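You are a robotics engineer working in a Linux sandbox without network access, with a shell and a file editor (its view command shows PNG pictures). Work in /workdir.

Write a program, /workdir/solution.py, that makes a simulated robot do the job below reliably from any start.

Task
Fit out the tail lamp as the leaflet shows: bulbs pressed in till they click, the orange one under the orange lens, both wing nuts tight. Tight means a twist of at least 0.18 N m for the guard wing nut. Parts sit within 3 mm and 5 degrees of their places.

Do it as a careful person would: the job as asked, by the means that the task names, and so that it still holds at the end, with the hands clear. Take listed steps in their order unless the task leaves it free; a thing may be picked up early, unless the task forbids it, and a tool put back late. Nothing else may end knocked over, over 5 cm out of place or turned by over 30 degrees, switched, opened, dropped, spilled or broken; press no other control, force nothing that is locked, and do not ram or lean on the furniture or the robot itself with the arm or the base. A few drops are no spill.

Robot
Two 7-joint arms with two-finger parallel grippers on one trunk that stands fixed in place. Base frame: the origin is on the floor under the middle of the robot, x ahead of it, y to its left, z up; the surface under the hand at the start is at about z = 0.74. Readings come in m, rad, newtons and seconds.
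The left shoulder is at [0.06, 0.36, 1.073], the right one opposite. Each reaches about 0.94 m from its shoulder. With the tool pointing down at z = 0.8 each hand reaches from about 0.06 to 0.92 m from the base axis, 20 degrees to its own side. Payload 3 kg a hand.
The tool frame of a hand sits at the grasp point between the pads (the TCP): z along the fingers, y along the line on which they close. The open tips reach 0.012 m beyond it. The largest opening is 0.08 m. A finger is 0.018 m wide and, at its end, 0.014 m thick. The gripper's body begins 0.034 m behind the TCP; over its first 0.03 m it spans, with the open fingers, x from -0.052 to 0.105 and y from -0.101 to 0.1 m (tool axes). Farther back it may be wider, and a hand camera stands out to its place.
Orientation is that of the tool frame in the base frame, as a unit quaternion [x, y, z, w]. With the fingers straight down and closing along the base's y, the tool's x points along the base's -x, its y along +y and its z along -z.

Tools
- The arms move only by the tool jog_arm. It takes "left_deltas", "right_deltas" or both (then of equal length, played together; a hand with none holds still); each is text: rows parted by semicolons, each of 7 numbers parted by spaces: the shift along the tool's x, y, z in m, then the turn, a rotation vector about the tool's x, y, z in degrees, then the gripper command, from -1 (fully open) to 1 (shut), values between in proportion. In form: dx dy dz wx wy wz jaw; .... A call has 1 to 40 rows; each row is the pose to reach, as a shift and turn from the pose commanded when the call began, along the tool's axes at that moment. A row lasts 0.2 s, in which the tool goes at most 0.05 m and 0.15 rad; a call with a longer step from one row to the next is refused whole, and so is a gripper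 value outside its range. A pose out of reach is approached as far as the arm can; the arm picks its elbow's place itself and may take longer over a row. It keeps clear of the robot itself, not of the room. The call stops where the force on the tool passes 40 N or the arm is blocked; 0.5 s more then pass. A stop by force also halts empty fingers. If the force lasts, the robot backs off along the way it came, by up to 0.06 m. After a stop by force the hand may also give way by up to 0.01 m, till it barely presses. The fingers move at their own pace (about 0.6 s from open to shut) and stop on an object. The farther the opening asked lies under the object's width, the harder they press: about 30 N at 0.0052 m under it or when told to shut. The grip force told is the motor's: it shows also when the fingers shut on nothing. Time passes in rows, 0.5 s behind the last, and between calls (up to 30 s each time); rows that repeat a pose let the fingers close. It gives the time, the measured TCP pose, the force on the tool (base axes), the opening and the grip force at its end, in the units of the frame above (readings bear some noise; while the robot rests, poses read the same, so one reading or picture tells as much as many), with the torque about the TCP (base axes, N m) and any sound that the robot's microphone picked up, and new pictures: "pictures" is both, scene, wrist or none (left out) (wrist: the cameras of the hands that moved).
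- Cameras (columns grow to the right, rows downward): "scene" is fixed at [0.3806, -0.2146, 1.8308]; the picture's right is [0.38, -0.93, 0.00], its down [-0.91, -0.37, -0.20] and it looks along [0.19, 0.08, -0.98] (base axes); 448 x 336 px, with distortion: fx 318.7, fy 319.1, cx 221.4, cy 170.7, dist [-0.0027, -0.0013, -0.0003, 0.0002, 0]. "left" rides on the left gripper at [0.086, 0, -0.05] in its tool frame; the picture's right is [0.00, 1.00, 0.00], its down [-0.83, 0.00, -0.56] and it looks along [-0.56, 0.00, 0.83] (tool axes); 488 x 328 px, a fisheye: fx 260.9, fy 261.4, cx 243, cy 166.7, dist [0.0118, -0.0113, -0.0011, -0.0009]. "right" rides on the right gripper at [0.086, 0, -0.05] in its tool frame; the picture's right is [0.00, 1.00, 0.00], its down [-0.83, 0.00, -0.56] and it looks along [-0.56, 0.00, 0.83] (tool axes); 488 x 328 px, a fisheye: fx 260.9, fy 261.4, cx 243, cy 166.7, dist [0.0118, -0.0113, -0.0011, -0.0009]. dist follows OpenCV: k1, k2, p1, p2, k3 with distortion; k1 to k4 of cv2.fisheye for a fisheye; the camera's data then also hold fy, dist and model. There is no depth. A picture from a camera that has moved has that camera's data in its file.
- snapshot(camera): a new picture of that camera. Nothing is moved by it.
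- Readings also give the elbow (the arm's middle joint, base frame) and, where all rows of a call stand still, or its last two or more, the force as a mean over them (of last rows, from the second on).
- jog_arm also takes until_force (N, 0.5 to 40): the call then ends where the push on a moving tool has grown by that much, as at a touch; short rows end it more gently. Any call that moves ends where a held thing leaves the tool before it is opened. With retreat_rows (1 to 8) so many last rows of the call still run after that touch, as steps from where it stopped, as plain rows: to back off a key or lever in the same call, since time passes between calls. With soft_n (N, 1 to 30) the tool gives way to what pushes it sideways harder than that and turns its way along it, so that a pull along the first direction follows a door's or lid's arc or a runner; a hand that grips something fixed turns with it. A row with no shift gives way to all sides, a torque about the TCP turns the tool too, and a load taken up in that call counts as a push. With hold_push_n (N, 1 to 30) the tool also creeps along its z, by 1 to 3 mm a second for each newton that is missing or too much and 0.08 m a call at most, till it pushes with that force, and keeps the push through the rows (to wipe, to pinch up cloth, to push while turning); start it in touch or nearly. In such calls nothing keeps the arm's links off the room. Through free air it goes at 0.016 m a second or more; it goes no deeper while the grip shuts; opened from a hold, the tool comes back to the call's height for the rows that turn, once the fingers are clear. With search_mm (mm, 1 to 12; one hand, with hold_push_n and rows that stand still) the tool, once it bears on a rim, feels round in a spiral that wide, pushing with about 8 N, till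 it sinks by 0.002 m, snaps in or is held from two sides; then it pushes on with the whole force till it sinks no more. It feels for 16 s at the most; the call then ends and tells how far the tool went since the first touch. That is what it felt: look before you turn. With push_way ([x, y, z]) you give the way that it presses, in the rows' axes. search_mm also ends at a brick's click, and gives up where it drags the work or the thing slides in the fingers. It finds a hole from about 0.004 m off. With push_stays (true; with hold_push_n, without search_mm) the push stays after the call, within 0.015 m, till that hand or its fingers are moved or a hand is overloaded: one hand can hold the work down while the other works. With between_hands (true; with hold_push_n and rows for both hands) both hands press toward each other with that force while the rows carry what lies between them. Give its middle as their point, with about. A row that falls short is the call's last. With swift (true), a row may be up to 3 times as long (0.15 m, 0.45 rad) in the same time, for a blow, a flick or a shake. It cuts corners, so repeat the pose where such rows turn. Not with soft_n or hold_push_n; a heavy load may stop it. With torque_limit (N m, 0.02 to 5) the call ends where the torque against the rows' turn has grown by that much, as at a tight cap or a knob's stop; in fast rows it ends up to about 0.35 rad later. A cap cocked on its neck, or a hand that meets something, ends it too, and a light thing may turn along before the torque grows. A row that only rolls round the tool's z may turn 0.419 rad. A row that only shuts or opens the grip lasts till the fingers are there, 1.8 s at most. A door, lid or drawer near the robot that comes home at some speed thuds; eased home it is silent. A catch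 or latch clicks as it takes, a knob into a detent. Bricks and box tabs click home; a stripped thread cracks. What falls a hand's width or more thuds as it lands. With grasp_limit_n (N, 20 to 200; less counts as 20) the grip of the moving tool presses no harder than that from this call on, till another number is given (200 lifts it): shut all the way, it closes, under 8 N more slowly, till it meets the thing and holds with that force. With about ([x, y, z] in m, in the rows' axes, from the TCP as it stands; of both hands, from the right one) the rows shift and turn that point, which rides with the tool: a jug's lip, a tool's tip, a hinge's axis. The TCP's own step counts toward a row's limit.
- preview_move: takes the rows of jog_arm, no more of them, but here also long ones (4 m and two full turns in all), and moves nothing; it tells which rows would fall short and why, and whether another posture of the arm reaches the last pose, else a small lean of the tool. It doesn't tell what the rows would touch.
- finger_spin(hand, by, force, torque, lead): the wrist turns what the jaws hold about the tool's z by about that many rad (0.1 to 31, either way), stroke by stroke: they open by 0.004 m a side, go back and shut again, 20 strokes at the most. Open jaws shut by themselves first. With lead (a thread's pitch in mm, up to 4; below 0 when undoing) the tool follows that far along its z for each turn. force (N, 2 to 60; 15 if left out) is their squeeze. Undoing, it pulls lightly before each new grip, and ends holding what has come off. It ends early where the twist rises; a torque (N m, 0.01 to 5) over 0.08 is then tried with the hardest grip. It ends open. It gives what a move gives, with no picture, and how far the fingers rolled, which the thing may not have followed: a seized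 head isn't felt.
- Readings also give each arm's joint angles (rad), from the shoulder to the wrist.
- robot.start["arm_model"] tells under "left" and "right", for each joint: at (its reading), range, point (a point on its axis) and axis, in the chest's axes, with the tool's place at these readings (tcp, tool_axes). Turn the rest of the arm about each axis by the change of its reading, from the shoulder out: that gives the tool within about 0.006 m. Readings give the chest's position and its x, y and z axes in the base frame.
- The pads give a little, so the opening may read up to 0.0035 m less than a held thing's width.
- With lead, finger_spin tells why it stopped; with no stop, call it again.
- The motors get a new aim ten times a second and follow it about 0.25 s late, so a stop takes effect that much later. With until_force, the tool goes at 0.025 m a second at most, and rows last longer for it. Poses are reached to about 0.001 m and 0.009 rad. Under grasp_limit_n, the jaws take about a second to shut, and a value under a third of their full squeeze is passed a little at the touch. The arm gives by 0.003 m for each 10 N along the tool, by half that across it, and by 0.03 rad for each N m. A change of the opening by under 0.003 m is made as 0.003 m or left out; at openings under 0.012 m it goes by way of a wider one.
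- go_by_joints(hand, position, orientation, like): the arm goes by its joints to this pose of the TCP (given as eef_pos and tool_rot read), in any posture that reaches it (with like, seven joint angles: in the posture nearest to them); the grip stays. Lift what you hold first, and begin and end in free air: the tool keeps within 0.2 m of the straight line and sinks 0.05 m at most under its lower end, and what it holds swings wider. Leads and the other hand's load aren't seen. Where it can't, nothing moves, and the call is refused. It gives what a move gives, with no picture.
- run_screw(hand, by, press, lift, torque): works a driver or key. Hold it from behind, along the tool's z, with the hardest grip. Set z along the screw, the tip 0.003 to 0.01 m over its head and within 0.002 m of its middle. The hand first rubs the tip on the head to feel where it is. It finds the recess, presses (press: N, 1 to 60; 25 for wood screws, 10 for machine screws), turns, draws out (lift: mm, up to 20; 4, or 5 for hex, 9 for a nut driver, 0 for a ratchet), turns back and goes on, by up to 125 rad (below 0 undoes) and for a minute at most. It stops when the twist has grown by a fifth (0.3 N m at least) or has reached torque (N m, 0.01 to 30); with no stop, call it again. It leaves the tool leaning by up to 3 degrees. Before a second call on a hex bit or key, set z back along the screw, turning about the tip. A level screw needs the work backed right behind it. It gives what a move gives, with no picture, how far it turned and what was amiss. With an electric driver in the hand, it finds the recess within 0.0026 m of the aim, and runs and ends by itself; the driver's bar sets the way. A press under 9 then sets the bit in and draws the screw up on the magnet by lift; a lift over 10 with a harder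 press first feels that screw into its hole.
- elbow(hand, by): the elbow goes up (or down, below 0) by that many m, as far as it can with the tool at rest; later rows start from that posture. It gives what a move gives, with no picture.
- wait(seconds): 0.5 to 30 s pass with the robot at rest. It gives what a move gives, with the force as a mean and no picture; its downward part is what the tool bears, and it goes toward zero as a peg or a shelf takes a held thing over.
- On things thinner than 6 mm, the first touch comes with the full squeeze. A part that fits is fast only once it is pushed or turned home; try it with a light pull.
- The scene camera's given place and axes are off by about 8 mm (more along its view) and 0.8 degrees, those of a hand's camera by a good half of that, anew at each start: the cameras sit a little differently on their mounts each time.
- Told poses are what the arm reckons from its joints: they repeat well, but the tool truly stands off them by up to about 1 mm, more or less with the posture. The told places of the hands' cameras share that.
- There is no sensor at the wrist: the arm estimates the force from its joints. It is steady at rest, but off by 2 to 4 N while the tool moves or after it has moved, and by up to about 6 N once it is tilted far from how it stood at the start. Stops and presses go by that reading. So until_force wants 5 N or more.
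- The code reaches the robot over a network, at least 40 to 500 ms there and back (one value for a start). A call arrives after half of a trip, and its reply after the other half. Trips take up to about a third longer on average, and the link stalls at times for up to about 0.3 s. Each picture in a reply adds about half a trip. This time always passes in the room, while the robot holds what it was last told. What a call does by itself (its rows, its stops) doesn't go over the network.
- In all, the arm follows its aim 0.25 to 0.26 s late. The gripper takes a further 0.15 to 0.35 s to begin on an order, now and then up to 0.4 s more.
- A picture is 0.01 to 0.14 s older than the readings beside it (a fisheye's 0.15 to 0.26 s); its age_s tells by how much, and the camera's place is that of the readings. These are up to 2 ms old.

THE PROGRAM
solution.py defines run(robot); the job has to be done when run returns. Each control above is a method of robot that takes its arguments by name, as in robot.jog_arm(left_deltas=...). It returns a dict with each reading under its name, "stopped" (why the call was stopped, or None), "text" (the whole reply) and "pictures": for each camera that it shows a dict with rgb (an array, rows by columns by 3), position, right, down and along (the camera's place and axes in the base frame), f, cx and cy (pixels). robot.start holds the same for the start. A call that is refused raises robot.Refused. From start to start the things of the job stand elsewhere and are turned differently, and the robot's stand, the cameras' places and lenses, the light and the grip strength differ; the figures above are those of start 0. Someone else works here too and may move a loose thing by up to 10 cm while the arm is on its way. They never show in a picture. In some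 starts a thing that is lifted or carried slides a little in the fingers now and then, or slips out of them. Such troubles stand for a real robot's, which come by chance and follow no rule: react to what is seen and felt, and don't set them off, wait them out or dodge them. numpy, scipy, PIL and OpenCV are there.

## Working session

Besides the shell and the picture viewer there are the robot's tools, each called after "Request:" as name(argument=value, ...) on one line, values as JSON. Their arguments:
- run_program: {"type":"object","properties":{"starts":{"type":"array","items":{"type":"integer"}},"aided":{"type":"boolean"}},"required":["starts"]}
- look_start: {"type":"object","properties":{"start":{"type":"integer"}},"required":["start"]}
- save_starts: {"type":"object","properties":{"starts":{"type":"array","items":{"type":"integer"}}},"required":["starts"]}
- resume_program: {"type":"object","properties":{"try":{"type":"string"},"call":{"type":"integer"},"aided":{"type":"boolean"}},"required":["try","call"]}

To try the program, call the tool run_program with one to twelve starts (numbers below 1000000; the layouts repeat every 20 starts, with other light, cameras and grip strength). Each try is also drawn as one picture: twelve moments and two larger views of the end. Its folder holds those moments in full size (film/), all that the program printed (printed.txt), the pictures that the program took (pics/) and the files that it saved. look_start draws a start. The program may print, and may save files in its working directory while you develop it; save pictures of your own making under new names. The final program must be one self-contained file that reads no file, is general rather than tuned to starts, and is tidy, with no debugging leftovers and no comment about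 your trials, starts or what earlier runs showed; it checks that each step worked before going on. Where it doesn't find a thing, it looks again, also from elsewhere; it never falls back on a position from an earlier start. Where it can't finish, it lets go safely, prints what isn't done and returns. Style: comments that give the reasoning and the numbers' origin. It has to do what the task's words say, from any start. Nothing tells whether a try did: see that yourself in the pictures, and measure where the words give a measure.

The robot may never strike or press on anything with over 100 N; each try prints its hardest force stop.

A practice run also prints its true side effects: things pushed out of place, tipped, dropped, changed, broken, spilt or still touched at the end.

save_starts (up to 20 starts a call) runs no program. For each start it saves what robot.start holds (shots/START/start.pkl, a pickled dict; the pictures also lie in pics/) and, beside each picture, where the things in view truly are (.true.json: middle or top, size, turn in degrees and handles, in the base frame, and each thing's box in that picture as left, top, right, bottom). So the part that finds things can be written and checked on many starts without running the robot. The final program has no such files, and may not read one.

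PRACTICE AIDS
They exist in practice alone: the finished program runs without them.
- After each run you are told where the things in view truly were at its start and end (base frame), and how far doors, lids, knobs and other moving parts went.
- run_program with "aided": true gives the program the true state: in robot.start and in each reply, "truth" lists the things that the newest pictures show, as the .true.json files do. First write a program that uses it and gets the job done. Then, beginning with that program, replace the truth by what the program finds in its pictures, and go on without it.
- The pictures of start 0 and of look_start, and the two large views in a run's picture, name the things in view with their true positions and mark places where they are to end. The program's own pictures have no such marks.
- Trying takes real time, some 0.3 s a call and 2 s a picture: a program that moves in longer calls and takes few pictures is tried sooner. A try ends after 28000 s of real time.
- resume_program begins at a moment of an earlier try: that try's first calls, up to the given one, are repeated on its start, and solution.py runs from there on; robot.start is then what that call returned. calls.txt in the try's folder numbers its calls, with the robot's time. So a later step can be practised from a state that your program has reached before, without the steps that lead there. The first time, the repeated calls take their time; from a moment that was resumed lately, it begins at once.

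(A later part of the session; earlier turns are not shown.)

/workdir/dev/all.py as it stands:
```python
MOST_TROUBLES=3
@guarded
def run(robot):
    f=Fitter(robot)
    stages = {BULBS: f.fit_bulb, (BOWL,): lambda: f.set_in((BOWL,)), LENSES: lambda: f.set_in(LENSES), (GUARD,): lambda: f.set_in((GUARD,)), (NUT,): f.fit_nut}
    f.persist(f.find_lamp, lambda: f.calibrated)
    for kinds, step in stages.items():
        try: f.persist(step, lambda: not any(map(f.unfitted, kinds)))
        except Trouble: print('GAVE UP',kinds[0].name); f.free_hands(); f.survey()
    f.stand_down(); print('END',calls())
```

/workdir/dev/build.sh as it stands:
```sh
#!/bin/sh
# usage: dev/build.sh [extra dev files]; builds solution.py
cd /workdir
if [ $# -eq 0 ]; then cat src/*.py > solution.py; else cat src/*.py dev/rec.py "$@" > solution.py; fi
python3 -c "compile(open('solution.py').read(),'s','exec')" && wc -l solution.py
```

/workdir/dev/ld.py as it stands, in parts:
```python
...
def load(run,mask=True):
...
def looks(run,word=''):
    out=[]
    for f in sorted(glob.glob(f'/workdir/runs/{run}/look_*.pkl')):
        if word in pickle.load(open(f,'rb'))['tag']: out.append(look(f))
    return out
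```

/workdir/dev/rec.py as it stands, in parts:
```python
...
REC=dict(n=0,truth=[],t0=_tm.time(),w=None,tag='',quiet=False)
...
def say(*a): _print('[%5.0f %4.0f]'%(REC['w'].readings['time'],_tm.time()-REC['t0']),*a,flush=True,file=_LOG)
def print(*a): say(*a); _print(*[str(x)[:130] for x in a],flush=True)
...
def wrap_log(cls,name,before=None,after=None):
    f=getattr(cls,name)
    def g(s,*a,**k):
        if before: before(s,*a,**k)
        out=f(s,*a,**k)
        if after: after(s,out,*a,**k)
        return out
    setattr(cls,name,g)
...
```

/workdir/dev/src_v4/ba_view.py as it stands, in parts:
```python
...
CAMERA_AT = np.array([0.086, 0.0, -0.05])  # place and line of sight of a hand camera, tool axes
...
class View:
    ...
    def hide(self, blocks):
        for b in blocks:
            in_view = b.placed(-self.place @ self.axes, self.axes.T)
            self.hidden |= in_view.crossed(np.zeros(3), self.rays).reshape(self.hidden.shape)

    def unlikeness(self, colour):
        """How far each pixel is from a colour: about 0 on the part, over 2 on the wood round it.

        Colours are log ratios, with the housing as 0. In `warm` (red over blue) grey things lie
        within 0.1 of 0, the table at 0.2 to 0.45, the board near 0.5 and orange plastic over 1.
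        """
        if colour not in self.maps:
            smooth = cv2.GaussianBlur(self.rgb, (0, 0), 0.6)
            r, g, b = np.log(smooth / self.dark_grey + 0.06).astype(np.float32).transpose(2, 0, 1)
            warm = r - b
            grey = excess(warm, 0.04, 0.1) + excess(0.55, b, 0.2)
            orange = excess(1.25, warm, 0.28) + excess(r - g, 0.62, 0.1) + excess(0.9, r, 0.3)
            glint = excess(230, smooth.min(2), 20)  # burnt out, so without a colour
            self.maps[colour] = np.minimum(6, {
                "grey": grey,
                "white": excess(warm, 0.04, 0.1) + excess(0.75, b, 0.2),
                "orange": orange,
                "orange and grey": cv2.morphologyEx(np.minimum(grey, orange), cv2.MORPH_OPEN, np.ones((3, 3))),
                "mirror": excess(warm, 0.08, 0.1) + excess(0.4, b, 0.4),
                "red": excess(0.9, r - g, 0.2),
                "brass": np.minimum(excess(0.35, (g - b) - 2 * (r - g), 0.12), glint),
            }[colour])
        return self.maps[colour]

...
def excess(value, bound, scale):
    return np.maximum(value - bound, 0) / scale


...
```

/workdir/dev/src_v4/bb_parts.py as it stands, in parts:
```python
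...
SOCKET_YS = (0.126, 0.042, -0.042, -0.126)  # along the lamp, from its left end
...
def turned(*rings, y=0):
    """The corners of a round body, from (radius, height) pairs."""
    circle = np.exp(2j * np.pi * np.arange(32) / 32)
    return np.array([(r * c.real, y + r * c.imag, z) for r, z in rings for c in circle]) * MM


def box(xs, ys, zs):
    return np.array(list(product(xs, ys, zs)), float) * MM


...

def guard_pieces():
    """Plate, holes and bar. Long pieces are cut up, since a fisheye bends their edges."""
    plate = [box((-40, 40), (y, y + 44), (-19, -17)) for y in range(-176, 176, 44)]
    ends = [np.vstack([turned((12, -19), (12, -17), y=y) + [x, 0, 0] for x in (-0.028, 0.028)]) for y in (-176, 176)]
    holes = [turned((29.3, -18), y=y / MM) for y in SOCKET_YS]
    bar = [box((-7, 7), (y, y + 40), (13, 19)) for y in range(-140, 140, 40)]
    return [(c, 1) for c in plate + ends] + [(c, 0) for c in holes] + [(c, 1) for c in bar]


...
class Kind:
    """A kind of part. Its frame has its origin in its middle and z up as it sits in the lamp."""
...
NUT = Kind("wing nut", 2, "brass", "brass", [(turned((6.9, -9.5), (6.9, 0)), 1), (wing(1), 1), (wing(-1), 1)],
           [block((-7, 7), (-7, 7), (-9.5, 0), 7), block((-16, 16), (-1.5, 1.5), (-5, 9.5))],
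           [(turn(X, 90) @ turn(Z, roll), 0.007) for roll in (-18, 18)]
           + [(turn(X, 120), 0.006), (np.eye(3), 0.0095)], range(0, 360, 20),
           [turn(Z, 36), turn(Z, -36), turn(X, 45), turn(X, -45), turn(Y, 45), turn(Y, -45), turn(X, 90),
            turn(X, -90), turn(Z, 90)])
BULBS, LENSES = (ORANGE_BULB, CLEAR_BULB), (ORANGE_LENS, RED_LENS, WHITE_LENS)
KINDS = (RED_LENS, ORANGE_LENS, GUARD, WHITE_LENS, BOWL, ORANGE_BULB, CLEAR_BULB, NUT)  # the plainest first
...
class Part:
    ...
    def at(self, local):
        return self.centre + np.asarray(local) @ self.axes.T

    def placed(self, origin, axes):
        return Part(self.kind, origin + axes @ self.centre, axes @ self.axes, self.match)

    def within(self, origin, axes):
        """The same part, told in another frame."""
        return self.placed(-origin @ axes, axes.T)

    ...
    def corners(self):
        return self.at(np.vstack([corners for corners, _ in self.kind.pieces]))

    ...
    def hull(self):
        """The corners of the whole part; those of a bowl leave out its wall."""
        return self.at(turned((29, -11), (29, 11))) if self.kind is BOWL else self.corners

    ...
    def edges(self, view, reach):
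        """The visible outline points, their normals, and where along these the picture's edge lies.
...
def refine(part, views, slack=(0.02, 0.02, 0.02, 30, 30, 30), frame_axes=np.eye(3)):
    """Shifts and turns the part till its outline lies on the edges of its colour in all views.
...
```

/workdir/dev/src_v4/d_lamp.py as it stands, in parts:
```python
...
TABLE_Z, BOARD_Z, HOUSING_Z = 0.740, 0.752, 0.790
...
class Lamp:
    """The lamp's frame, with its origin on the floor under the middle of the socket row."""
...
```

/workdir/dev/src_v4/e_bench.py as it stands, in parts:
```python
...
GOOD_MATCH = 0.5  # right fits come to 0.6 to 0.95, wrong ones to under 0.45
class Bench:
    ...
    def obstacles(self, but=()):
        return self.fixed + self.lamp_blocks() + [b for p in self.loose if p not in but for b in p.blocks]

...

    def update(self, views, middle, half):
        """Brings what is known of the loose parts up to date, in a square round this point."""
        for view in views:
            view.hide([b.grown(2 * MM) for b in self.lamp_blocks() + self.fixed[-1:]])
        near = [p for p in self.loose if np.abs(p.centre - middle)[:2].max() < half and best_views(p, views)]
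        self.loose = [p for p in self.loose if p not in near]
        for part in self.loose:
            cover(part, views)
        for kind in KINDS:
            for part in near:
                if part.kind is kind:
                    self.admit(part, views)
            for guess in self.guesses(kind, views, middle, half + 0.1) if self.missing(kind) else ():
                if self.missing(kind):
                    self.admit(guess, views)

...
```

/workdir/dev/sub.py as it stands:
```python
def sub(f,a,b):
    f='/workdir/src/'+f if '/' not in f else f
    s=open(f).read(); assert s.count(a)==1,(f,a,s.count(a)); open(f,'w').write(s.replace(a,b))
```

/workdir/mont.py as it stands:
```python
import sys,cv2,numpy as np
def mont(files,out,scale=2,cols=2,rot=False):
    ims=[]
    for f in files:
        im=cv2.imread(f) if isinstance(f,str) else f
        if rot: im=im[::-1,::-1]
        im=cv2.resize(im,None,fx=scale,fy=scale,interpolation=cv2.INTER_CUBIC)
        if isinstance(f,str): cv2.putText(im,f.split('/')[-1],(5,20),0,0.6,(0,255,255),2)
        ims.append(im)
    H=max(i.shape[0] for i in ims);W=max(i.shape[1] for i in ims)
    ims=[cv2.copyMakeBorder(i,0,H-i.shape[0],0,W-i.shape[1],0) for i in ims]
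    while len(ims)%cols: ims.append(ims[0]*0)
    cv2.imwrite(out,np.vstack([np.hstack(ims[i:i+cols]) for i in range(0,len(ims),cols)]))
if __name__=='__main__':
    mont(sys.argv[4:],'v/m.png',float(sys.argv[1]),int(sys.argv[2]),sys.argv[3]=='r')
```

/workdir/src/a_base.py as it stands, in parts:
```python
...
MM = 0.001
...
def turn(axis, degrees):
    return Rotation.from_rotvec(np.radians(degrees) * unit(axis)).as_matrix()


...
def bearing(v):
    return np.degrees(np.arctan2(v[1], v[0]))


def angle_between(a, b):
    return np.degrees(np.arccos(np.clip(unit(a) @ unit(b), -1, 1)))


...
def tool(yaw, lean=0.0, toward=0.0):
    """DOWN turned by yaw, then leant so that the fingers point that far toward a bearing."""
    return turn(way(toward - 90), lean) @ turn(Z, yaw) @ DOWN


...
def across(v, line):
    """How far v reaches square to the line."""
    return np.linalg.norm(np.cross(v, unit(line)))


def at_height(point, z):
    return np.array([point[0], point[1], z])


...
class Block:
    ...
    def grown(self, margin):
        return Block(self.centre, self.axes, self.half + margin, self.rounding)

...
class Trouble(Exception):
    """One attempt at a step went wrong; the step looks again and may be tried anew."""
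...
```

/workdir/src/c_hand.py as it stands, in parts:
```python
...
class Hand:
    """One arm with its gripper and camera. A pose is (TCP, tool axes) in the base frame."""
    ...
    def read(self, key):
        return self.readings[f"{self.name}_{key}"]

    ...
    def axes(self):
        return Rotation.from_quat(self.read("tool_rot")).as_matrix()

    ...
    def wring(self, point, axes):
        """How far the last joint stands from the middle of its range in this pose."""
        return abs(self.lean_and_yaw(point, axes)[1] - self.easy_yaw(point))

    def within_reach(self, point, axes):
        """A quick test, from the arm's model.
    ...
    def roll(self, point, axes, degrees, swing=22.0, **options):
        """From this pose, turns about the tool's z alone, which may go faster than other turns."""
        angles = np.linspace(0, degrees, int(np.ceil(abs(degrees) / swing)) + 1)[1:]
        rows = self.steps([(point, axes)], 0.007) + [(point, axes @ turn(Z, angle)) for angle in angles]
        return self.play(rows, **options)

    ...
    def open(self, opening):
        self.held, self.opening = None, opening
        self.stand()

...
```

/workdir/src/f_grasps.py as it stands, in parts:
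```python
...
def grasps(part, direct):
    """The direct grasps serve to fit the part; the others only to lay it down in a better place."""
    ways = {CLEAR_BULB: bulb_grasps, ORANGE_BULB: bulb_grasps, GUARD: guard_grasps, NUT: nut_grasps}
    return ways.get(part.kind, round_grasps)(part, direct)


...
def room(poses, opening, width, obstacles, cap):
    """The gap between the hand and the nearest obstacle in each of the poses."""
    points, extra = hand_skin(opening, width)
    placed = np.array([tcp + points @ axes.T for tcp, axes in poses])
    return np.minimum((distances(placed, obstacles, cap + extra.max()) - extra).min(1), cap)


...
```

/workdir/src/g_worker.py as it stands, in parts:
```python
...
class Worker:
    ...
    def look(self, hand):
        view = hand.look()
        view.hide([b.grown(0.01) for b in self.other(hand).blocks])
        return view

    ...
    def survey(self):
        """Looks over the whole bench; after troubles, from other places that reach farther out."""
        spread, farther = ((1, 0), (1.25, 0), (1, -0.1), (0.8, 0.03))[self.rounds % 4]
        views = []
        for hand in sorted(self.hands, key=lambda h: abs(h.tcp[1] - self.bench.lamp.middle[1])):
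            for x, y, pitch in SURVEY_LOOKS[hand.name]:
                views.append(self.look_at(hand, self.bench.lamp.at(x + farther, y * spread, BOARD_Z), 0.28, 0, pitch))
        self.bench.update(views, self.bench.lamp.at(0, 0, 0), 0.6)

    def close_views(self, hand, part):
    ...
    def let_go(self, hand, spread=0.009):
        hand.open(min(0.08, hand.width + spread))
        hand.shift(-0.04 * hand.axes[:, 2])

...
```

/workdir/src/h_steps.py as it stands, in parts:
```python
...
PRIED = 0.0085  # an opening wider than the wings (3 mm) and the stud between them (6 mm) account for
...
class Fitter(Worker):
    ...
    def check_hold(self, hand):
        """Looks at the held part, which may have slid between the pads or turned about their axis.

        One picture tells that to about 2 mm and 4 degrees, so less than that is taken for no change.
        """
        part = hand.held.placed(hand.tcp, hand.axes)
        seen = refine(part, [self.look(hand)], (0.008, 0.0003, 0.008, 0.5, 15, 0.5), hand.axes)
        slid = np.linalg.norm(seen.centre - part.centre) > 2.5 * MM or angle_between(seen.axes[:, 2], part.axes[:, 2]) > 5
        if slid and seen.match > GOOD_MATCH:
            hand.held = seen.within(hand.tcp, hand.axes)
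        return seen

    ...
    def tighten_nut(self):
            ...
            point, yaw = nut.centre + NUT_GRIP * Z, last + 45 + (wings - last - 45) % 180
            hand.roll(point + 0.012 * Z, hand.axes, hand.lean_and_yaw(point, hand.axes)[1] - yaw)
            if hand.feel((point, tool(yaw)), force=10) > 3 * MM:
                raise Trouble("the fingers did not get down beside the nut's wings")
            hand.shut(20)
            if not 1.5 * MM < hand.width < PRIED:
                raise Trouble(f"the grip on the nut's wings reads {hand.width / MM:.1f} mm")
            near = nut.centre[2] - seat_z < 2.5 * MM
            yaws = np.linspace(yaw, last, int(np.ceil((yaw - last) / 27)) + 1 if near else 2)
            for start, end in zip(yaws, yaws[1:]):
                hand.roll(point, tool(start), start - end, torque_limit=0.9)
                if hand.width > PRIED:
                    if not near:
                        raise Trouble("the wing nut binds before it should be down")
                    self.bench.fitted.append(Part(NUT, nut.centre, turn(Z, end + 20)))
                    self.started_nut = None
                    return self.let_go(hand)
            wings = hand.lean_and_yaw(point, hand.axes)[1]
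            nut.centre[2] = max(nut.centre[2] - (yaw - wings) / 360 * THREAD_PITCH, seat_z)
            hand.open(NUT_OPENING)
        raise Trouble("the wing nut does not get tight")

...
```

```bash
cd /workdir && cp -r src dev/src_v5 && cat dev/sub.py && cat > e.py <<'E'
exec(open('dev/sub.py').read())
sub('src/h_steps.py','''            yaws = np.linspace(yaw, last, int(np.ceil((yaw - last) / 27)) + 1 if near else 2)
            for start, end in zip(yaws, yaws[1:]):
                hand.roll(point, tool(start), start - end, torque_limit=0.9)
                if hand.width > PRIED:
                    if not near:
                        raise Trouble("the wing nut binds before it should be down")
                    self.bench.fitted.append(Part(NUT, nut.centre, turn(Z, end + 20)))
                    self.started_nut = None
                    return self.let_go(hand)
''','''            steps = int(np.ceil((yaw - last) / 27)) if near else 1
            for _ in range(steps):
                hand.roll(hand.tcp, hand.axes, (yaw - last) / steps, torque_limit=0.9)
                if hand.width > PRIED:
                    if not near:
                        raise Trouble("the wing nut binds before it should be down")
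                    self.bench.fitted.append(Part(NUT, nut.centre, turn(Z, bearing(hand.axes[:, 0]) + 20)))
                    self.started_nut = None
                    return self.let_go(hand)
''')
sub('src/h_steps.py','''        One picture tells that to about 2 mm and 4 degrees, so less than that is taken for no change.
        """
        part = hand.held.placed(hand.tcp, hand.axes)
        seen = refine(part, [self.look(hand)], (0.008, 0.0003, 0.008, 0.5, 15, 0.5), hand.axes)
        slid = np.linalg.norm(seen.centre - part.centre) > 2.5 * MM or angle_between(seen.axes[:, 2], part.axes[:, 2]) > 5
        if slid and seen.match > GOOD_MATCH:
''','''        One picture tells that to about 2 mm across the line of sight and to 7 degrees, so less is
        taken for no change.
        """
        part, view = hand.held.placed(hand.tcp, hand.axes), self.look(hand)
        seen = refine(part, [view], (0.008, 0.0003, 0.008, 0.5, 15, 0.5), hand.axes)
        slid = across(seen.centre - part.centre, part.centre - view.place) > 2.5 * MM
        if (slid or angle_between(seen.axes[:, 2], part.axes[:, 2]) > 8) and seen.match > GOOD_MATCH:
''')
sub('src/ba_view.py','''                "grey": grey,
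''','''                "not wood": excess(warm, 0.04, 0.1),
                "grey": grey,
''')
sub('src/bb_parts.py','''def guard_pieces():
    """Plate, holes and bar. Long pieces are cut up, since a fisheye bends their edges."""
    plate = [box((-40, 40), (y, y + 44), (-19, -17)) for y in range(-176, 176, 44)]
    ends = [np.vstack([turned((12, -19), (12, -17), y=y) + [x, 0, 0] for x in (-0.028, 0.028)]) for y in (-176, 176)]
    holes = [turned((29.3, -18), y=y / MM) for y in SOCKET_YS]
    bar = [box((-7, 7), (y, y + 40), (13, 19)) for y in range(-140, 140, 40)]
    return [(c, 1) for c in plate + ends] + [(c, 0) for c in holes] + [(c, 1) for c in bar]
''','''def bar(xs, half_length, zs):
    """A long box in pieces, since a fisheye bends its edges."""
    ys = np.linspace(-half_length, half_length, 9)
    return [(box(xs, pair, zs), 1) for pair in zip(ys, ys[1:])]


def slab(half_width, half_length, rounding, zs):
    """A long box with rounded corners."""
    x, y, rings = half_width - rounding, half_length - rounding, [(rounding, z) for z in zs]
    ends = [np.vstack([turned(*rings, y=end) + side * MM * X for side in (-x, x)]) for end in (-y, y)]
    return bar((-half_width, half_width), y, zs) + [(corners, 1) for corners in ends]


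def guard_pieces():
    holes = [(turned((29.3, -18), y=y / MM), 0) for y in SOCKET_YS]
    return slab(40, 188, 12, (-19, -17)) + holes + bar((-7, 7), 140, (13, 19))
''')
sub('src/bb_parts.py','''BULBS, LENSES = ''','''# The housing on its label plate; the frame's origin is in its top.
LAMP_BODY = Kind("lamp", 1, "not wood", "not wood", slab(42, 190, 14, (-36, 0)) + bar((-56, 50), 194, (-38, -33)),
                 [], [], range(1), [])
BULBS, LENSES = ''')
sub('src/e_bench.py','''    def update(self, views, middle, half):
''','''    def follow_lamp(self, views):
        """The lamp stands loose. Its outline tells its place to 3 mm, so only a farther move is taken for real."""
        for view in views:
            view.hide([b.grown(2 * MM) for p in self.fitted for b in p.blocks])
        was = Part(LAMP_BODY, at_height(self.lamp.middle, HOUSING_Z), self.lamp.axes)
        now = refine(was, views, (0.02, 0.02, 1e-5, 0.001, 0.001, 10))
        if now.match > GOOD_MATCH and np.linalg.norm(now.corners - was.corners, axis=1).max() > 3.5 * MM:
            self.fitted = [p.within(was.centre, was.axes).placed(now.centre, now.axes) for p in self.fitted]
            self.lamp = Lamp(now.centre, bearing(now.axes[:, 0]))

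    def update(self, views, middle, half):
''')
sub('src/g_worker.py','''        self.bench.update(views, self.bench.lamp.at(0, 0, 0), 0.6)
''','''        self.bench.follow_lamp(views)
        self.bench.update(views, self.bench.lamp.at(0, 0, 0), 0.6)
''')
E
python3 e.py
cat > t23.py <<'E'
exec(open('dev/ld.py').read())
for run in ('027_start0','024_start5','024_start0','024_start1','024_start9','024_start17','022_start4'):
    es=[e for e in looks(run,'survey') if 'look_at/survey' in e['tag']]
    for k in range(0,len(es)-6,7):
        g=es[k:k+7]; b=g[0]['bench']; views=[e['view'] for e in g]
        for view in views: view.hide([x.grown(2 * MM) for p in b.fitted for x in p.blocks])
        was=Part(LAMP_BODY,at_height(b.lamp.middle,0.79),b.lamp.axes); out=[]
        for off in ((0,0,0),(0.008,-0.008,1.5)):
            p=Part(LAMP_BODY,was.centre+[off[0],off[1],0],turn(Z,b.lamp.yaw+off[2]))
            s=refine(p,views,(0.02,0.02,1e-5,0.001,0.001,10))
            out.append('%s yaw %.2f m%.2f max %.1f'%(np.round((s.centre-b.lamp.middle)[:2]*1000,1),bearing(s.axes[:,0])-b.lamp.yaw,s.match,1000*np.linalg.norm(s.corners-was.corners,axis=1).max()))
        print(run,len(b.fitted),*out)
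E
python3 t23.py
```

```text
def sub(f,a,b):
    f='/workdir/src/'+f if '/' not in f else f
    s=open(f).read(); assert s.count(a)==1,(f,a,s.count(a)); open(f,'w').write(s.replace(a,b))
027_start0 14 [-2.1  0.6] yaw 0.69 m0.80 max 4.5 [-2.1  0.6] yaw 0.69 m0.80 max 4.5
024_start5 0 [-0.1  1.1] yaw 0.06 m0.80 max 1.2 [-0.   1.1] yaw 0.06 m0.80 max 1.2
024_start5 1 [0.2 0.5] yaw 0.05 m0.79 max 0.7 [0.2 0.5] yaw 0.05 m0.79 max 0.7
024_start5 1 [0.5 0.5] yaw 0.14 m0.83 max 1.1 [0.5 0.5] yaw 0.14 m0.84 max 1.1
024_start5 3 [-1.4  0.5] yaw -0.04 m0.73 max 1.7 [-1.4  0.5] yaw -0.04 m0.73 max 1.7
024_start5 12 [-0.4  0.9] yaw 0.02 m0.78 max 1.0 [-0.4  0.9] yaw 0.02 m0.78 max 1.0
024_start5 12 [-0.5  1.5] yaw 0.11 m0.69 max 1.8 [-0.5  1.5] yaw 0.11 m0.69 max 1.8
024_start5 12 [0.3 0.2] yaw 0.18 m0.84 max 1.0 [0.3 0.2] yaw 0.18 m0.84 max 1.0
024_start0 0 [-0.1  1.3] yaw 0.05 m0.76 max 1.3 [-0.1  1.2] yaw 0.05 m0.76 max 1.3
024_start0 13 [-1.2  1.6] yaw 0.19 m0.74 max 2.6 [-1.2  1.6] yaw 0.19 m0.74 max 2.6
024_start0 13 [0.4 0.9] yaw 0.05 m0.77 max 1.1 [0.4 0.9] yaw 0.05 m0.77 max 1.1
024_start0 13 [-1.7  0.7] yaw 0.02 m0.72 max 1.9 [-1.7  0.7] yaw 0.02 m0.72 max 1.9
024_start1 0 [-0.1  0.7] yaw -0.06 m0.79 max 0.9 [-0.1  0.7] yaw -0.05 m0.79 max 0.9
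024_start1 3 [0.4 0.2] yaw -0.01 m0.75 max 0.5 [0.4 0.1] yaw -0.01 m0.75 max 0.5
024_start1 7 [0.4 0.9] yaw -0.08 m0.84 max 1.2 [0.4 0.9] yaw -0.08 m0.84 max 1.2
024_start1 7 [-0.8  0.5] yaw -0.17 m0.58 max 1.5 [-0.8  0.5] yaw -0.17 m0.58 max 1.5
024_start1 7 [0.1 0.9] yaw -0.04 m0.81 max 1.0 [0.1 0.9] yaw -0.04 m0.81 max 1.0
024_start1 12 [-1.4  0.5] yaw 0.32 m0.56 max 2.6 [-1.4  0.5] yaw 0.32 m0.56 max 2.6
024_start1 12 [-1.2  0.3] yaw 0.39 m0.75 max 2.6 [-1.2  0.3] yaw 0.39 m0.75 max 2.6
024_start1 12 [-2.7  0.3] yaw 0.36 m0.76 max 4.0 [-2.7  0.3] yaw 0.36 m0.76 max 4.0
024_start9 0 [-0.5  1. ] yaw -0.04 m0.68 max 1.2 [-0.5  1. ] yaw -0.04 m0.68 max 1.2
024_start9 2 [0.2 0.6] yaw -0.00 m0.68 max 0.7 [0.2 0.6] yaw -0.00 m0.68 max 0.7
024_start9 2 [0.8 0.7] yaw 0.06 m0.77 max 1.3 [0.8 0.7] yaw 0.06 m0.77 max 1.3
024_start9 13 [-2.5  1.5] yaw 0.09 m0.60 max 3.2 [-2.5  1.2] yaw 0.09 m0.60 max 3.1
024_start9 13 [-1.   0.3] yaw 0.20 m0.69 max 1.8 [-1.   0.3] yaw 0.20 m0.69 max 1.7
024_start9 13 [-1.6  0.7] yaw 0.13 m0.66 max 2.2 [-1.6  0.7] yaw 0.13 m0.66 max 2.2
024_start17 0 [0.3 1.1] yaw 0.16 m0.81 max 1.5 [0.3 1.1] yaw 0.16 m0.81 max 1.5
024_start17 0 [0.5 1.1] yaw 0.12 m0.80 max 1.5 [0.5 1.1] yaw 0.12 m0.80 max 1.5
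024_start17 1 [0.7 1.1] yaw 0.20 m0.82 max 1.9 [0.7 1.1] yaw 0.20 m0.82 max 1.9
024_start17 2 [-0.9  1.3] yaw 0.10 m0.70 max 1.9 [-0.9  1.3] yaw 0.10 m0.70 max 1.9
024_start17 11 [0.5 0.9] yaw 0.19 m0.79 max 1.6 [0.5 0.9] yaw 0.19 m0.79 max 1.6
024_start17 11 [-0.   1.8] yaw 0.19 m0.67 max 2.0 [-0.   1.8] yaw 0.19 m0.67 max 2.0
024_start17 11 [0.5 1.6] yaw 0.27 m0.83 max 2.3 [0.5 1.6] yaw 0.27 m0.83 max 2.3
022_start4 0 [-0.2  0.9] yaw -0.09 m0.69 max 1.1 [-0.2  0.9] yaw -0.09 m0.69 max 1.1
022_start4 0 [0.6 1. ] yaw -0.23 m0.73 max 1.8 [0.6 1. ] yaw -0.23 m0.73 max 1.8
022_start4 0 [0.3 0.6] yaw -0.13 m0.77 max 1.0 [0.3 0.6] yaw -0.13 m0.77 max 1.0
022_start4 0 [-1.1  0.7] yaw -0.20 m0.63 max 2.0 [-1.1  0.7] yaw -0.20 m0.63 max 2.0
022_start4 3 [0.6 0.9] yaw -0.21 m0.71 max 1.7 [0.6 0.9] yaw -0.21 m0.71 max 1.7
022_start4 3 [0.5 1. ] yaw -0.31 m0.70 max 2.0 [0.5 1. ] yaw -0.31 m0.70 max 2.0
022_start4 3 [0.5 0.5] yaw -0.19 m0.74 max 1.3 [0.5 0.5] yaw -0.19 m0.74 max 1.3
022_start4 8 [-1.6  0.6] yaw -0.14 m0.62 max 2.2 [-1.6  0.6] yaw -0.14 m0.62 max 2.2
022_start4 8 [-1.   0.8] yaw 0.07 m0.69 max 1.5 [-1.   0.8] yaw 0.07 m0.69 max 1.5
022_start4 8 [-1.4  0.9] yaw -0.00 m0.58 max 1.7 [-1.4  0.9] yaw -0.00 m0.58 max 1.7
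```

```bash
cd /workdir && cat t12.py | head -90; (time python3 t12.py 17 9) 2>&1 | cut -c1-250 | tail -20
```

```text
exec(open('dev/ld.py').read())
START=pickle.load(open(sorted(glob.glob('shots/*/start.pkl'))[0],'rb'))
class Mock:
    Refused=KeyError
    def __init__(s): s.start=START; s.r=dict(START); s.n=0; s.grip=0.02
    def setpose(s,n,p,R,j=None):
        h=getattr(s.w,n); s.r[n+'_eef_pos']=list(p); s.r[n+'_tool_rot']=Rotation.from_matrix(R).as_quat()
        if j is None:
            j=h.posture((np.array(p),R))
            if j is None: print('   !! unreachable',n,p,angle_between(R[:,2],-Z)); j=s.r[n+'_joint angles']
        s.r[n+'_joint angles']=j
        if abs(j[4])>1.9 or j[5]<-0.1 or abs(j[2])>0.1: print('   ! posture',n,np.degrees(j).round(),np.array(p))
    def jog_arm(s,**k):
        s.n+=1
        for n in ('left','right'):
            if n+'_deltas' in k:
                h=getattr(s.w,n); row=np.array(k[n+'_deltas'].split(';')[-1].split(),float)
                s.setpose(n,h.tcp+h.axes@row[:3],h.axes@Rotation.from_rotvec(row[3:6],degrees=True).as_matrix())
                s.r[n+'_gripper_width']=(1-row[6])*0.04 if row[6]<0.999 else (s.grip if h.width>s.grip+0.001 and not h.held else h.width)
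        return dict(s.r)
    def go_by_joints(s,hand,position,orientation,like):
        s.n+=1; s.setpose(hand,position,Rotation.from_quat(orientation).as_matrix(),np.array(like)); return dict(s.r)
class F(Fitter):
    def look(s,h): return None
    def survey(s):
        for hand in s.hands:
            for x,y,pitch in SURVEY_LOOKS[hand.name]: s.look_at(hand,s.bench.lamp.at(x,y,BOARD_Z),0.28,0,pitch)
    def inspect(s,hand,part):
        s.close_views(hand,part)
        if part.kind is NUT and 3<part.tilt<30:
            part.axes=frame(part.axes[:,0],Z); part.centre[2]=s.bench.surface(part.centre)+0.0095
        elif part.kind is NUT and part.tilt>30 and part.hull[:,2].min()-s.bench.surface(part.centre)>0.0005: part.centre[2]-=part.hull[:,2].min()-s.bench.surface(part.centre)
        return [p for p in s.bench.loose if level_distance(p.centre,part.centre)<0.06]
    def pick(s,hand,part,g):
        hand.robot.grip=g.width; s.log+=' '+part.kind.name[:5]+'/'+hand.name[0]+'%.0f,%.0f'%(g.width*1000,angle_between(g.axes[:,2],-Z))
        super().pick(hand,part,g)
    def lay_down(s,h,n,a=None):
        t=time.time(); super().lay_down(h,n,a); p=s.bench.loose[-1]; s.log+='>(%.2f,%.2f t%.0f %.1fs)'%(*(p.centre-s.bench.lamp.middle)[:2],p.tilt,time.time()-t)
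    def hand_over(s,giving,f):
        s.right.robot.grip=0.031 if f is by_tips else 0.019; super().hand_over(giving,f)
    def plug_in(s):
        h=s.right; seat,pl=s.bench.seat(h.held.kind),s.placing(h,h.held,h.width); s.lower(h,pl.pose,0.008); s.bench.fitted.append(seat); s.let_go(h,0.007); return True
    def fit_nut(s):
        seat=s.bench.seat(NUT); s.stand_nut_up(s.nut_hand(seat)); h=s.fetch((NUT,),[s.nut_hand(seat)],standing); s.lower(h,(seat.at(0.02*Z),tool(h.easy_yaw(seat.centre)+90))); s.let_go(h); s.close_views(h,seat); s.bench.fitted.append(seat)
def refine(p,*a): return Part(p.kind,p.centre,p.axes,1.0)
Hand.look=lambda s:None
def find_blade(*a): return BLADE_TIP*Z,np.eye(180)[40]
for f in sorted(glob.glob('v/state_*.pkl')):
    if len(sys.argv)>1 and f[8:-4] not in sys.argv[1:]: continue
    H,yaw,ps=pickle.load(open(f,'rb')); m=Mock(); w=m.w=F(m); w.log=''; t0=time.time()
    w.bench=Bench(Lamp(H,yaw)); w.bench.loose=[Part(KINDS[k],c,a) for k,c,a in ps]; w.survey()
    for kinds,step in {BULBS:w.fit_bulb,(BOWL,):lambda:w.set_in((BOWL,)),LENSES:lambda:w.set_in(LENSES),(GUARD,):lambda:w.set_in((GUARD,)),(NUT,):w.fit_nut}.items():
        try:
            while any(map(w.unfitted,kinds)): step()
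        except Trouble as e: w.log+=' TROUBLE %s'%e; w.left.held=w.right.held=None
        w.log+=' |'; w.log=__import__('re').sub(r' (clear|orang|bowl|red l|white)/[lr]\d+,\d+(?=[ |])','',w.log)
    print(f[8:-4],'%.0fs %d calls'%(time.time()-t0,m.n),w.log,flush=True)
  File "/workdir/t12.py", line 54, in <module>
    while any(map(w.unfitted,kinds)): step()
                                      ~~~~^^
  File "/workdir/src/h_steps.py", line 58, in fit_bulb
    self.fetch(BULBS, [self.left])
    ~~~~~~~~~~^^^^^^^^^^^^^^^^^^^^
  File "/workdir/src/g_worker.py", line 179, in fetch
    self.pick(hand, part, grasp)
    ~~~~~~~~~^^^^^^^^^^^^^^^^^^^
  File "/workdir/t12.py", line 36, in pick
    super().pick(hand,part,g)
    ~~~~~~~~~~~~^^^^^^^^^^^^^
  File "/workdir/src/g_worker.py", line 193, in pick
    if again.match < 0.35 or across(again.centre - part.centre, part.centre - view.place) > 2.5 * MM:
                                                                              ^^^^^^^^^^
AttributeError: 'NoneType' object has no attribute 'place'

real	0m0.996s
user	0m1.101s
sys	0m0.064s
```

```bash
cd /workdir && python3 - <<'E'
s=open('t12.py').read()
s=s.replace("    def look(s,h): return None\n","    def look(s,h): return type('V',(),dict(place=h.tcp+h.axes@CAMERA_AT))\n").replace("Hand.look=lambda s:None","Hand.look=lambda s:None\nFitter.confirm=lambda s,h,seat:s.bench.fitted.append(seat)")
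open('t12.py','w').write(s)
E
ls v/state_*; (python3 t12.py 1 2 3 4 5 6 7 9 > m1.txt 2>&1 &  python3 t12.py 10 11 12 15 16 17 18 19 0 > m2.txt 2>&1; wait); cut -c1-420 m1.txt m2.txt
```

```text
v/state_1.pkl
v/state_10.pkl
v/state_11.pkl
v/state_12.pkl
v/state_15.pkl
v/state_16.pkl
v/state_17.pkl
v/state_18.pkl
v/state_19.pkl
v/state_2.pkl
v/state_3.pkl
v/state_4.pkl
v/state_5.pkl
v/state_6.pkl
v/state_7.pkl
v/state_9.pkl
1 18s 364 calls  | | | guard/r16,10>(-0.18,-0.00 t0 0.3s) guard/r14,0 | wing /l17,9>(-0.18,0.08 t10 0.6s) wing /l3,0 wing /l17,9>(-0.18,0.08 t10 0.6s) wing /r3,0 |
2 20s 363 calls  clear/l19,0>(-0.13,0.16 t90 0.7s) | | | guard/l14,0 | wing /l17,9>(-0.18,-0.04 t10 0.5s) wing /l3,0 wing /l17,0>(-0.18,-0.04 t10 0.5s) wing /r3,0 |
3 20s 350 calls  | | | guard/r14,0 | wing /l17,9>(-0.18,0.04 t10 0.5s) wing /l3,0 wing /l17,0>(-0.18,0.04 t10 0.5s) wing /r3,0 |
4 19s 354 calls  | | | guard/r14,0 | wing /l17,9>(-0.18,0.08 t10 0.6s) wing /l3,0 wing /l17,0>(-0.18,0.08 t10 0.5s) wing /r3,0 |
5 25s 418 calls  clear/l19,0>(-0.13,0.32 t90 0.9s) clear/l19,0>(-0.13,0.32 t90 0.9s) orang/l18,12>(-0.13,0.24 t90 0.8s) | | | guard/r16,34>(-0.18,0.12 t0 0.3s) guard/l14,0 | wing /l17,9>(-0.18,-0.00 t10 0.8s) wing /l3,0 wing /l20,24>(-0.13,0.28 t90 0.7s) wing /l17,9>(-0.18,-0.00 t10 0.8s) wing /r3,0 |
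6 21s 378 calls  orang/l19,0>(-0.13,0.32 t90 0.8s) | | | guard/l16,13>(-0.18,0.00 t0 0.3s) guard/l14,0 | wing /l17,9>(-0.18,-0.04 t10 0.6s) wing /l3,0 wing /l17,0>(-0.18,-0.04 t10 0.6s) wing /r3,0 |
   ! posture left [ 28.  16. -17. 150. -14.  17. 116.] [0.474 0.293 0.794]
   ! posture left [ 26.  24. -16. 148. -13.  11. 116.] [0.474 0.3   0.754]
   ! posture left [ 26.  24. -16. 148. -13.  11. 116.] [0.474 0.3   0.754]
   ! posture left [ 26.  18. -16. 150. -14.  15. 116.] [0.474 0.3   0.784]
   ! posture left [ 27.  15. -17. 150. -15.  18. 116.] [0.474 0.3   0.799]
7 21s 379 calls  | | | guard/l16,16>(-0.18,0.00 t0 0.3s) guard/l14,0 | wing /l17,9>(-0.18,-0.04 t10 0.6s) wing /l3,0 wing /l20,0>(-0.13,0.28 t90 0.8s) wing /l17,9>(-0.18,-0.04 t10 0.7s) wing /r3,0 |
9 43s 467 calls  clear/l19,0>(-0.13,0.24 t90 0.7s) clear/l45,0>(-0.13,0.32 t90 0.7s) | | | guard/r16,10>(-0.18,0.00 t0 0.3s) guard/l14,0 | wing /l20,0>(-0.13,0.32 t90 0.8s) wing /l17,9>(-0.18,0.08 t10 0.6s) wing /l3,0 wing /l20,0>(-0.13,0.32 t73 0.8s) wing /l20,0>(-0.13,0.32 t73 0.7s) wing /l20,0>(-0.13,0.32 t73 0.7s) wing /l20,0>(-0.13,0.32 t73 0.7s) wing /l20,0>(-0.13,0.32 t73 0.8s) wing /l20,0>(-0.13,0.32 t73 0.7s
10 24s 406 calls  clear/l19,0>(-0.13,0.32 t124 0.7s) clear/l18,12>(-0.13,0.24 t90 0.6s) orang/l45,0>(-0.13,0.24 t90 0.8s) | | | guard/r16,13>(-0.18,0.00 t0 0.3s) guard/l14,0 | wing /l17,9>(-0.18,0.00 t10 0.6s) wing /l3,0 wing /l17,9>(-0.18,0.00 t10 0.6s) wing /r3,0 |
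11 18s 366 calls  | | | guard/r16,13>(-0.18,0.00 t0 0.3s) guard/l14,0 | wing /l17,9>(-0.18,0.00 t10 0.6s) wing /l3,0 wing /l17,9>(-0.18,0.00 t10 0.6s) wing /r3,0 |
12 21s 393 calls  orang/l19,0>(-0.18,0.32 t68 0.8s) clear/l19,0>(-0.13,0.28 t122 0.9s) | | | guard/r16,25>(-0.18,0.08 t0 0.3s) guard/l14,0 | wing /l17,9>(-0.18,0.08 t10 0.7s) wing /l3,0 wing /l17,18>(-0.18,0.08 t10 0.7s) wing /r3,0 |
15 31s 420 calls  clear/l19,12>(-0.18,0.16 t124 0.6s) orang/r19,12>(-0.13,0.24 t90 0.5s) clear/l18,12>(-0.13,0.28 t90 0.5s) clear/l18,0>(-0.13,0.24 t90 0.6s) | | | guard/r14,0 | wing /l17,9>(-0.18,0.04 t10 0.4s) wing /l3,0 wing /l20,0>(-0.13,0.24 t90 0.6s) wing /l17,0>(-0.18,0.04 t10 0.4s) wing /r3,0 |
   ! posture right [ -17.   22.   17.  151.   54.   -2. -206.] [ 0.474 -0.42   0.773]
   ! posture right [ -17.   22.   17.  151.   54.   -2. -206.] [ 0.474 -0.42   0.773]
16 28s 417 calls  orang/r19,12>(-0.13,0.20 t90 0.6s) clear/l18,12>(-0.13,0.24 t90 0.5s) clear/l18,12>(-0.13,0.24 t90 0.6s) | | | guard/r14,0 | wing /l20,8>(-0.13,0.24 t90 0.7s) wing /l17,0>(-0.18,0.04 t10 0.5s) wing /l3,0 wing /l20,0>(-0.13,0.24 t90 0.6s) wing /l17,9>(-0.18,0.04 t10 0.5s) wing /r3,0 |
17 27s 372 calls  clear/l19,0>(-0.13,0.32 t90 1.0s) orang/l19,0>(-0.13,0.32 t90 0.9s) clear/l18,12>(-0.13,0.32 t90 0.9s) | | | guard/r16,34>(-0.18,0.12 t0 0.3s) guard/l14,0 | wing /l17,9>(-0.18,-0.00 t10 0.8s) wing /l3,0 TROUBLE there is no room to take the wing nut |
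18 21s 365 calls  clear/l18,12>(-0.13,0.24 t90 0.6s) | | | guard/r14,0 | wing /l17,9>(-0.18,0.04 t10 0.5s) wing /l3,0 wing /l17,9>(-0.18,0.04 t10 0.5s) wing /r3,0 |
19 20s 366 calls  orang/l18,0>(-0.13,0.24 t90 0.6s) | | | guard/r14,0 | wing /l17,9>(-0.18,0.12 t10 0.5s) wing /l3,0 wing /l17,9>(-0.18,0.12 t10 0.4s) wing /r3,0 |
```

```bash
cd /workdir && cat > t24.py <<'E'
exec(open('dev/ld.py').read())
for L in (17,5,9):
    H,yaw,ps=pickle.load(open(f'v/state_{L}.pkl','rb'))
    for k,c,a in ps:
        if KINDS[k] is NUT: p=Part(NUT,c,a); print(L,H,c,'rel',(c-H)*1000,'tilt %.0f roll %.0f wings %.0f'%(p.tilt,np.degrees(np.arcsin(a[2,0])),bearing(a[:,2])))
import json
for s in range(20):
    f=glob.glob(f'shots/{s}/**/*scene*.true.json',recursive=True)[0]; t=json.load(open(f)); t=t if isinstance(t,list) else t.get('things',t)
    h=[x for x in t if 'housing' in x['name']][0]['centre']
    print(s,np.round(h[:2],2),[(np.round((np.array(x['centre'])-h)[:2]*1000+[-4,5]).astype(int).tolist(),x['centre'][2],x['tilt']) for x in t if 'nut' in x['name']])
es=[e for e in looks('024_start17') if any('nut' in t['name'] for t in e['truth'])]
print([ (e['file'][-8:-4]) for e in es][-12:])
E
python3 t24.py
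```

```text
17 [ 0.653 -0.03   0.774] [0.752 0.274 0.759] rel [ 98.898 303.311 -14.714] tilt 90 roll 19 wings -73
17 [ 0.653 -0.03   0.774] [0.716 0.371 0.759] rel [ 63.502 400.681 -14.7  ] tilt 90 roll -33 wings 66
5 [ 0.654 -0.03   0.774] [0.84  0.202 0.759] rel [186.272 232.489 -14.824] tilt 90 roll -0 wings -146
5 [ 0.654 -0.03   0.774] [0.895 0.193 0.759] rel [241.212 223.382 -14.826] tilt 90 roll -2 wings -173
9 [ 0.603 -0.08   0.774] [0.775 0.327 0.75 ] rel [171.92  407.124 -23.943] tilt 73 roll -35 wings -171
9 [ 0.603 -0.08   0.774] [0.712 0.272 0.759] rel [109.383 351.474 -14.711] tilt 90 roll -14 wings 45
0 [ 0.6  -0.02] [([83, 298], 0.759, 90), ([129, 278], 0.759, 90)]
1 [ 0.6  -0.07] [([98, 280], 0.759, 90), ([209, 274], 0.759, 90)]
2 [0.55 0.03] [([101, 389], 0.759, 90), ([162, 353], 0.759, 90)]
3 [ 0.55 -0.02] [([91, 384], 0.759, 90), ([154, 313], 0.759, 90)]
4 [ 0.55 -0.07] [([174, 389], 0.759, 90), ([205, 259], 0.759, 90)]
5 [ 0.65 -0.02] [([188, 231], 0.759, 90), ([242, 223], 0.759, 90)]
6 [0.6  0.03] [([87, 258], 0.759, 90), ([87, 345], 0.759, 90)]
7 [0.6  0.03] [([164, 344], 0.759, 90), ([124, 294], 0.759, 90)]
8 [0.6  0.03] [([183, 249], 0.759, 90), ([106, 291], 0.759, 90)]
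9 [ 0.6  -0.07] [([173, 407], 0.75, 70), ([110, 352], 0.759, 90)]
10 [ 0.6  -0.02] [([182, 237], 0.759, 90), ([75, 377], 0.759, 90)]
11 [ 0.6  -0.02] [([212, 290], 0.759, 90), ([87, 301], 0.759, 90)]
12 [ 0.65 -0.07] [([85, 292], 0.759, 90), ([219, 305], 0.759, 90)]
13 [0.65 0.03] [([192, 350], 0.759, 90), ([229, 293], 0.759, 90)]
14 [ 0.55 -0.02] [([68, 367], 0.759, 90), ([88, 301], 0.759, 90)]
15 [ 0.55 -0.02] [([156, 384], 0.759, 90), ([149, 332], 0.759, 90)]
16 [ 0.55 -0.02] [([65, 408], 0.749, 82), ([232, 285], 0.759, 90)]
17 [ 0.65 -0.02] [([100, 302], 0.759, 90), ([65, 399], 0.758, 90)]
18 [ 0.55 -0.02] [([176, 291], 0.759, 90), ([222, 237], 0.759, 90)]
19 [ 0.55 -0.12] [([182, 264], 0.759, 90), ([106, 386], 0.759, 90)]
['0903', '0905', '0908', '0924', '0926', '0930', '0932', '0934', '0936', '0939', '0941', '0943']
```

```bash
cd /workdir && cat > t24.py <<'E'
exec(open('dev/ld.py').read())
START=pickle.load(open(sorted(glob.glob('shots/*/start.pkl'))[0],'rb'))
H,yaw,ps=pickle.load(open(f'v/state_17.pkl','rb'))
b=Bench(Lamp(H,yaw)); p=[Part(NUT,c,a) for k,c,a in ps if KINDS[k] is NUT][1]
h=Hand(None,START,'left')
print(p.hull[:,2].min())
for direct in (True,False):
    gs=list(grasps(p,direct)); print(direct,len(gs))
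    for g in gs[:5] if direct else gs[::13]:
        print(g.tcp,'reach',h.within_reach(*g.pose),'wring %.0f'%h.wring(*g.pose),'ground %.1f'%(1000*room([g.pose],g.opening,g.width,b.ground,0.01)[0]),'obst %.1f'%(1000*room([g.pose],g.opening,g.width,b.obstacles(),0.02)[0]),'cost %.1f'%g.cost)
E
python3 t24.py
```

```text
0.7488422983893884
True 1
[0.713 0.371 0.767] reach False wring 160 ground 1.0 obst 20.0 cost 0.8
False 288
[0.716 0.371 0.765] reach True wring 70 ground 1.0 obst 20.0 cost 22.0
[0.718 0.376 0.765] reach True wring 55 ground 1.0 obst 20.0 cost 20.7
[0.719 0.366 0.765] reach True wring 39 ground 1.0 obst 20.0 cost 17.7
[0.717 0.372 0.766] reach True wring 25 ground 1.0 obst 20.0 cost 14.0
[0.714 0.376 0.766] reach True wring 10 ground 1.0 obst 20.0 cost 12.7
[0.72  0.369 0.766] reach True wring 5 ground 1.0 obst 20.0 cost 9.7
[0.714 0.372 0.767] reach True wring 20 ground 1.0 obst 20.0 cost 6.0
[0.709 0.373 0.767] reach True wring 35 ground 1.0 obst 20.0 cost 10.7
[0.719 0.372 0.767] reach True wring 50 ground 1.0 obst 20.0 cost 13.7
[0.712 0.371 0.768] reach True wring 65 ground 1.0 obst 20.0 cost 16.0
[0.708 0.367 0.768] reach True wring 81 ground 1.0 obst 4.6 cost 20.7
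[0.716 0.372 0.768] reach True wring 95 ground 1.0 obst -1.3 cost 23.7
[0.717 0.371 0.765] reach True wring 125 ground 1.0 obst 20.0 cost 19.0
[0.719 0.366 0.765] reach True wring 141 ground 1.0 obst 20.0 cost 17.7
[0.716 0.376 0.765] reach False wring 155 ground 1.0 obst 20.0 cost 14.7
[0.718 0.371 0.766] reach False wring 170 ground 1.0 obst 20.0 cost 11.0
[0.721 0.368 0.766] reach False wring 174 ground 1.0 obst 20.0 cost 9.7
[0.713 0.373 0.766] reach False wring 160 ground 1.0 obst 20.0 cost 6.7
[0.719 0.371 0.767] reach False wring 145 ground 1.0 obst 20.0 cost 9.0
[0.723 0.373 0.767] reach True wring 130 ground 1.0 obst 20.0 cost 13.7
[0.713 0.371 0.767] reach True wring 115 ground 1.0 obst 20.0 cost 16.7
[0.718 0.375 0.768] reach True wring 100 ground 1.0 obst 20.0 cost 19.0
[0.721 0.378 0.768] reach True wring 85 ground 1.0 obst 20.0 cost 23.7
```

```bash
cd /workdir && sed -i 's/^MOST_TROUBLES=3/MOST_TROUBLES=4/' dev/all.py && cat >> dev/rec.py <<'E'
wrap_log(Bench,'follow_lamp',before=lambda s,v:REC.update(l=s.lamp),after=lambda s,o,v:s.lamp is not REC['l'] and say('LAMP MOVED',(s.lamp.middle-REC['l'].middle)[:2]*1000,s.lamp.yaw-REC['l'].yaw))
E
dev/build.sh dev/all.py
```

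```text
1788 solution.py
```

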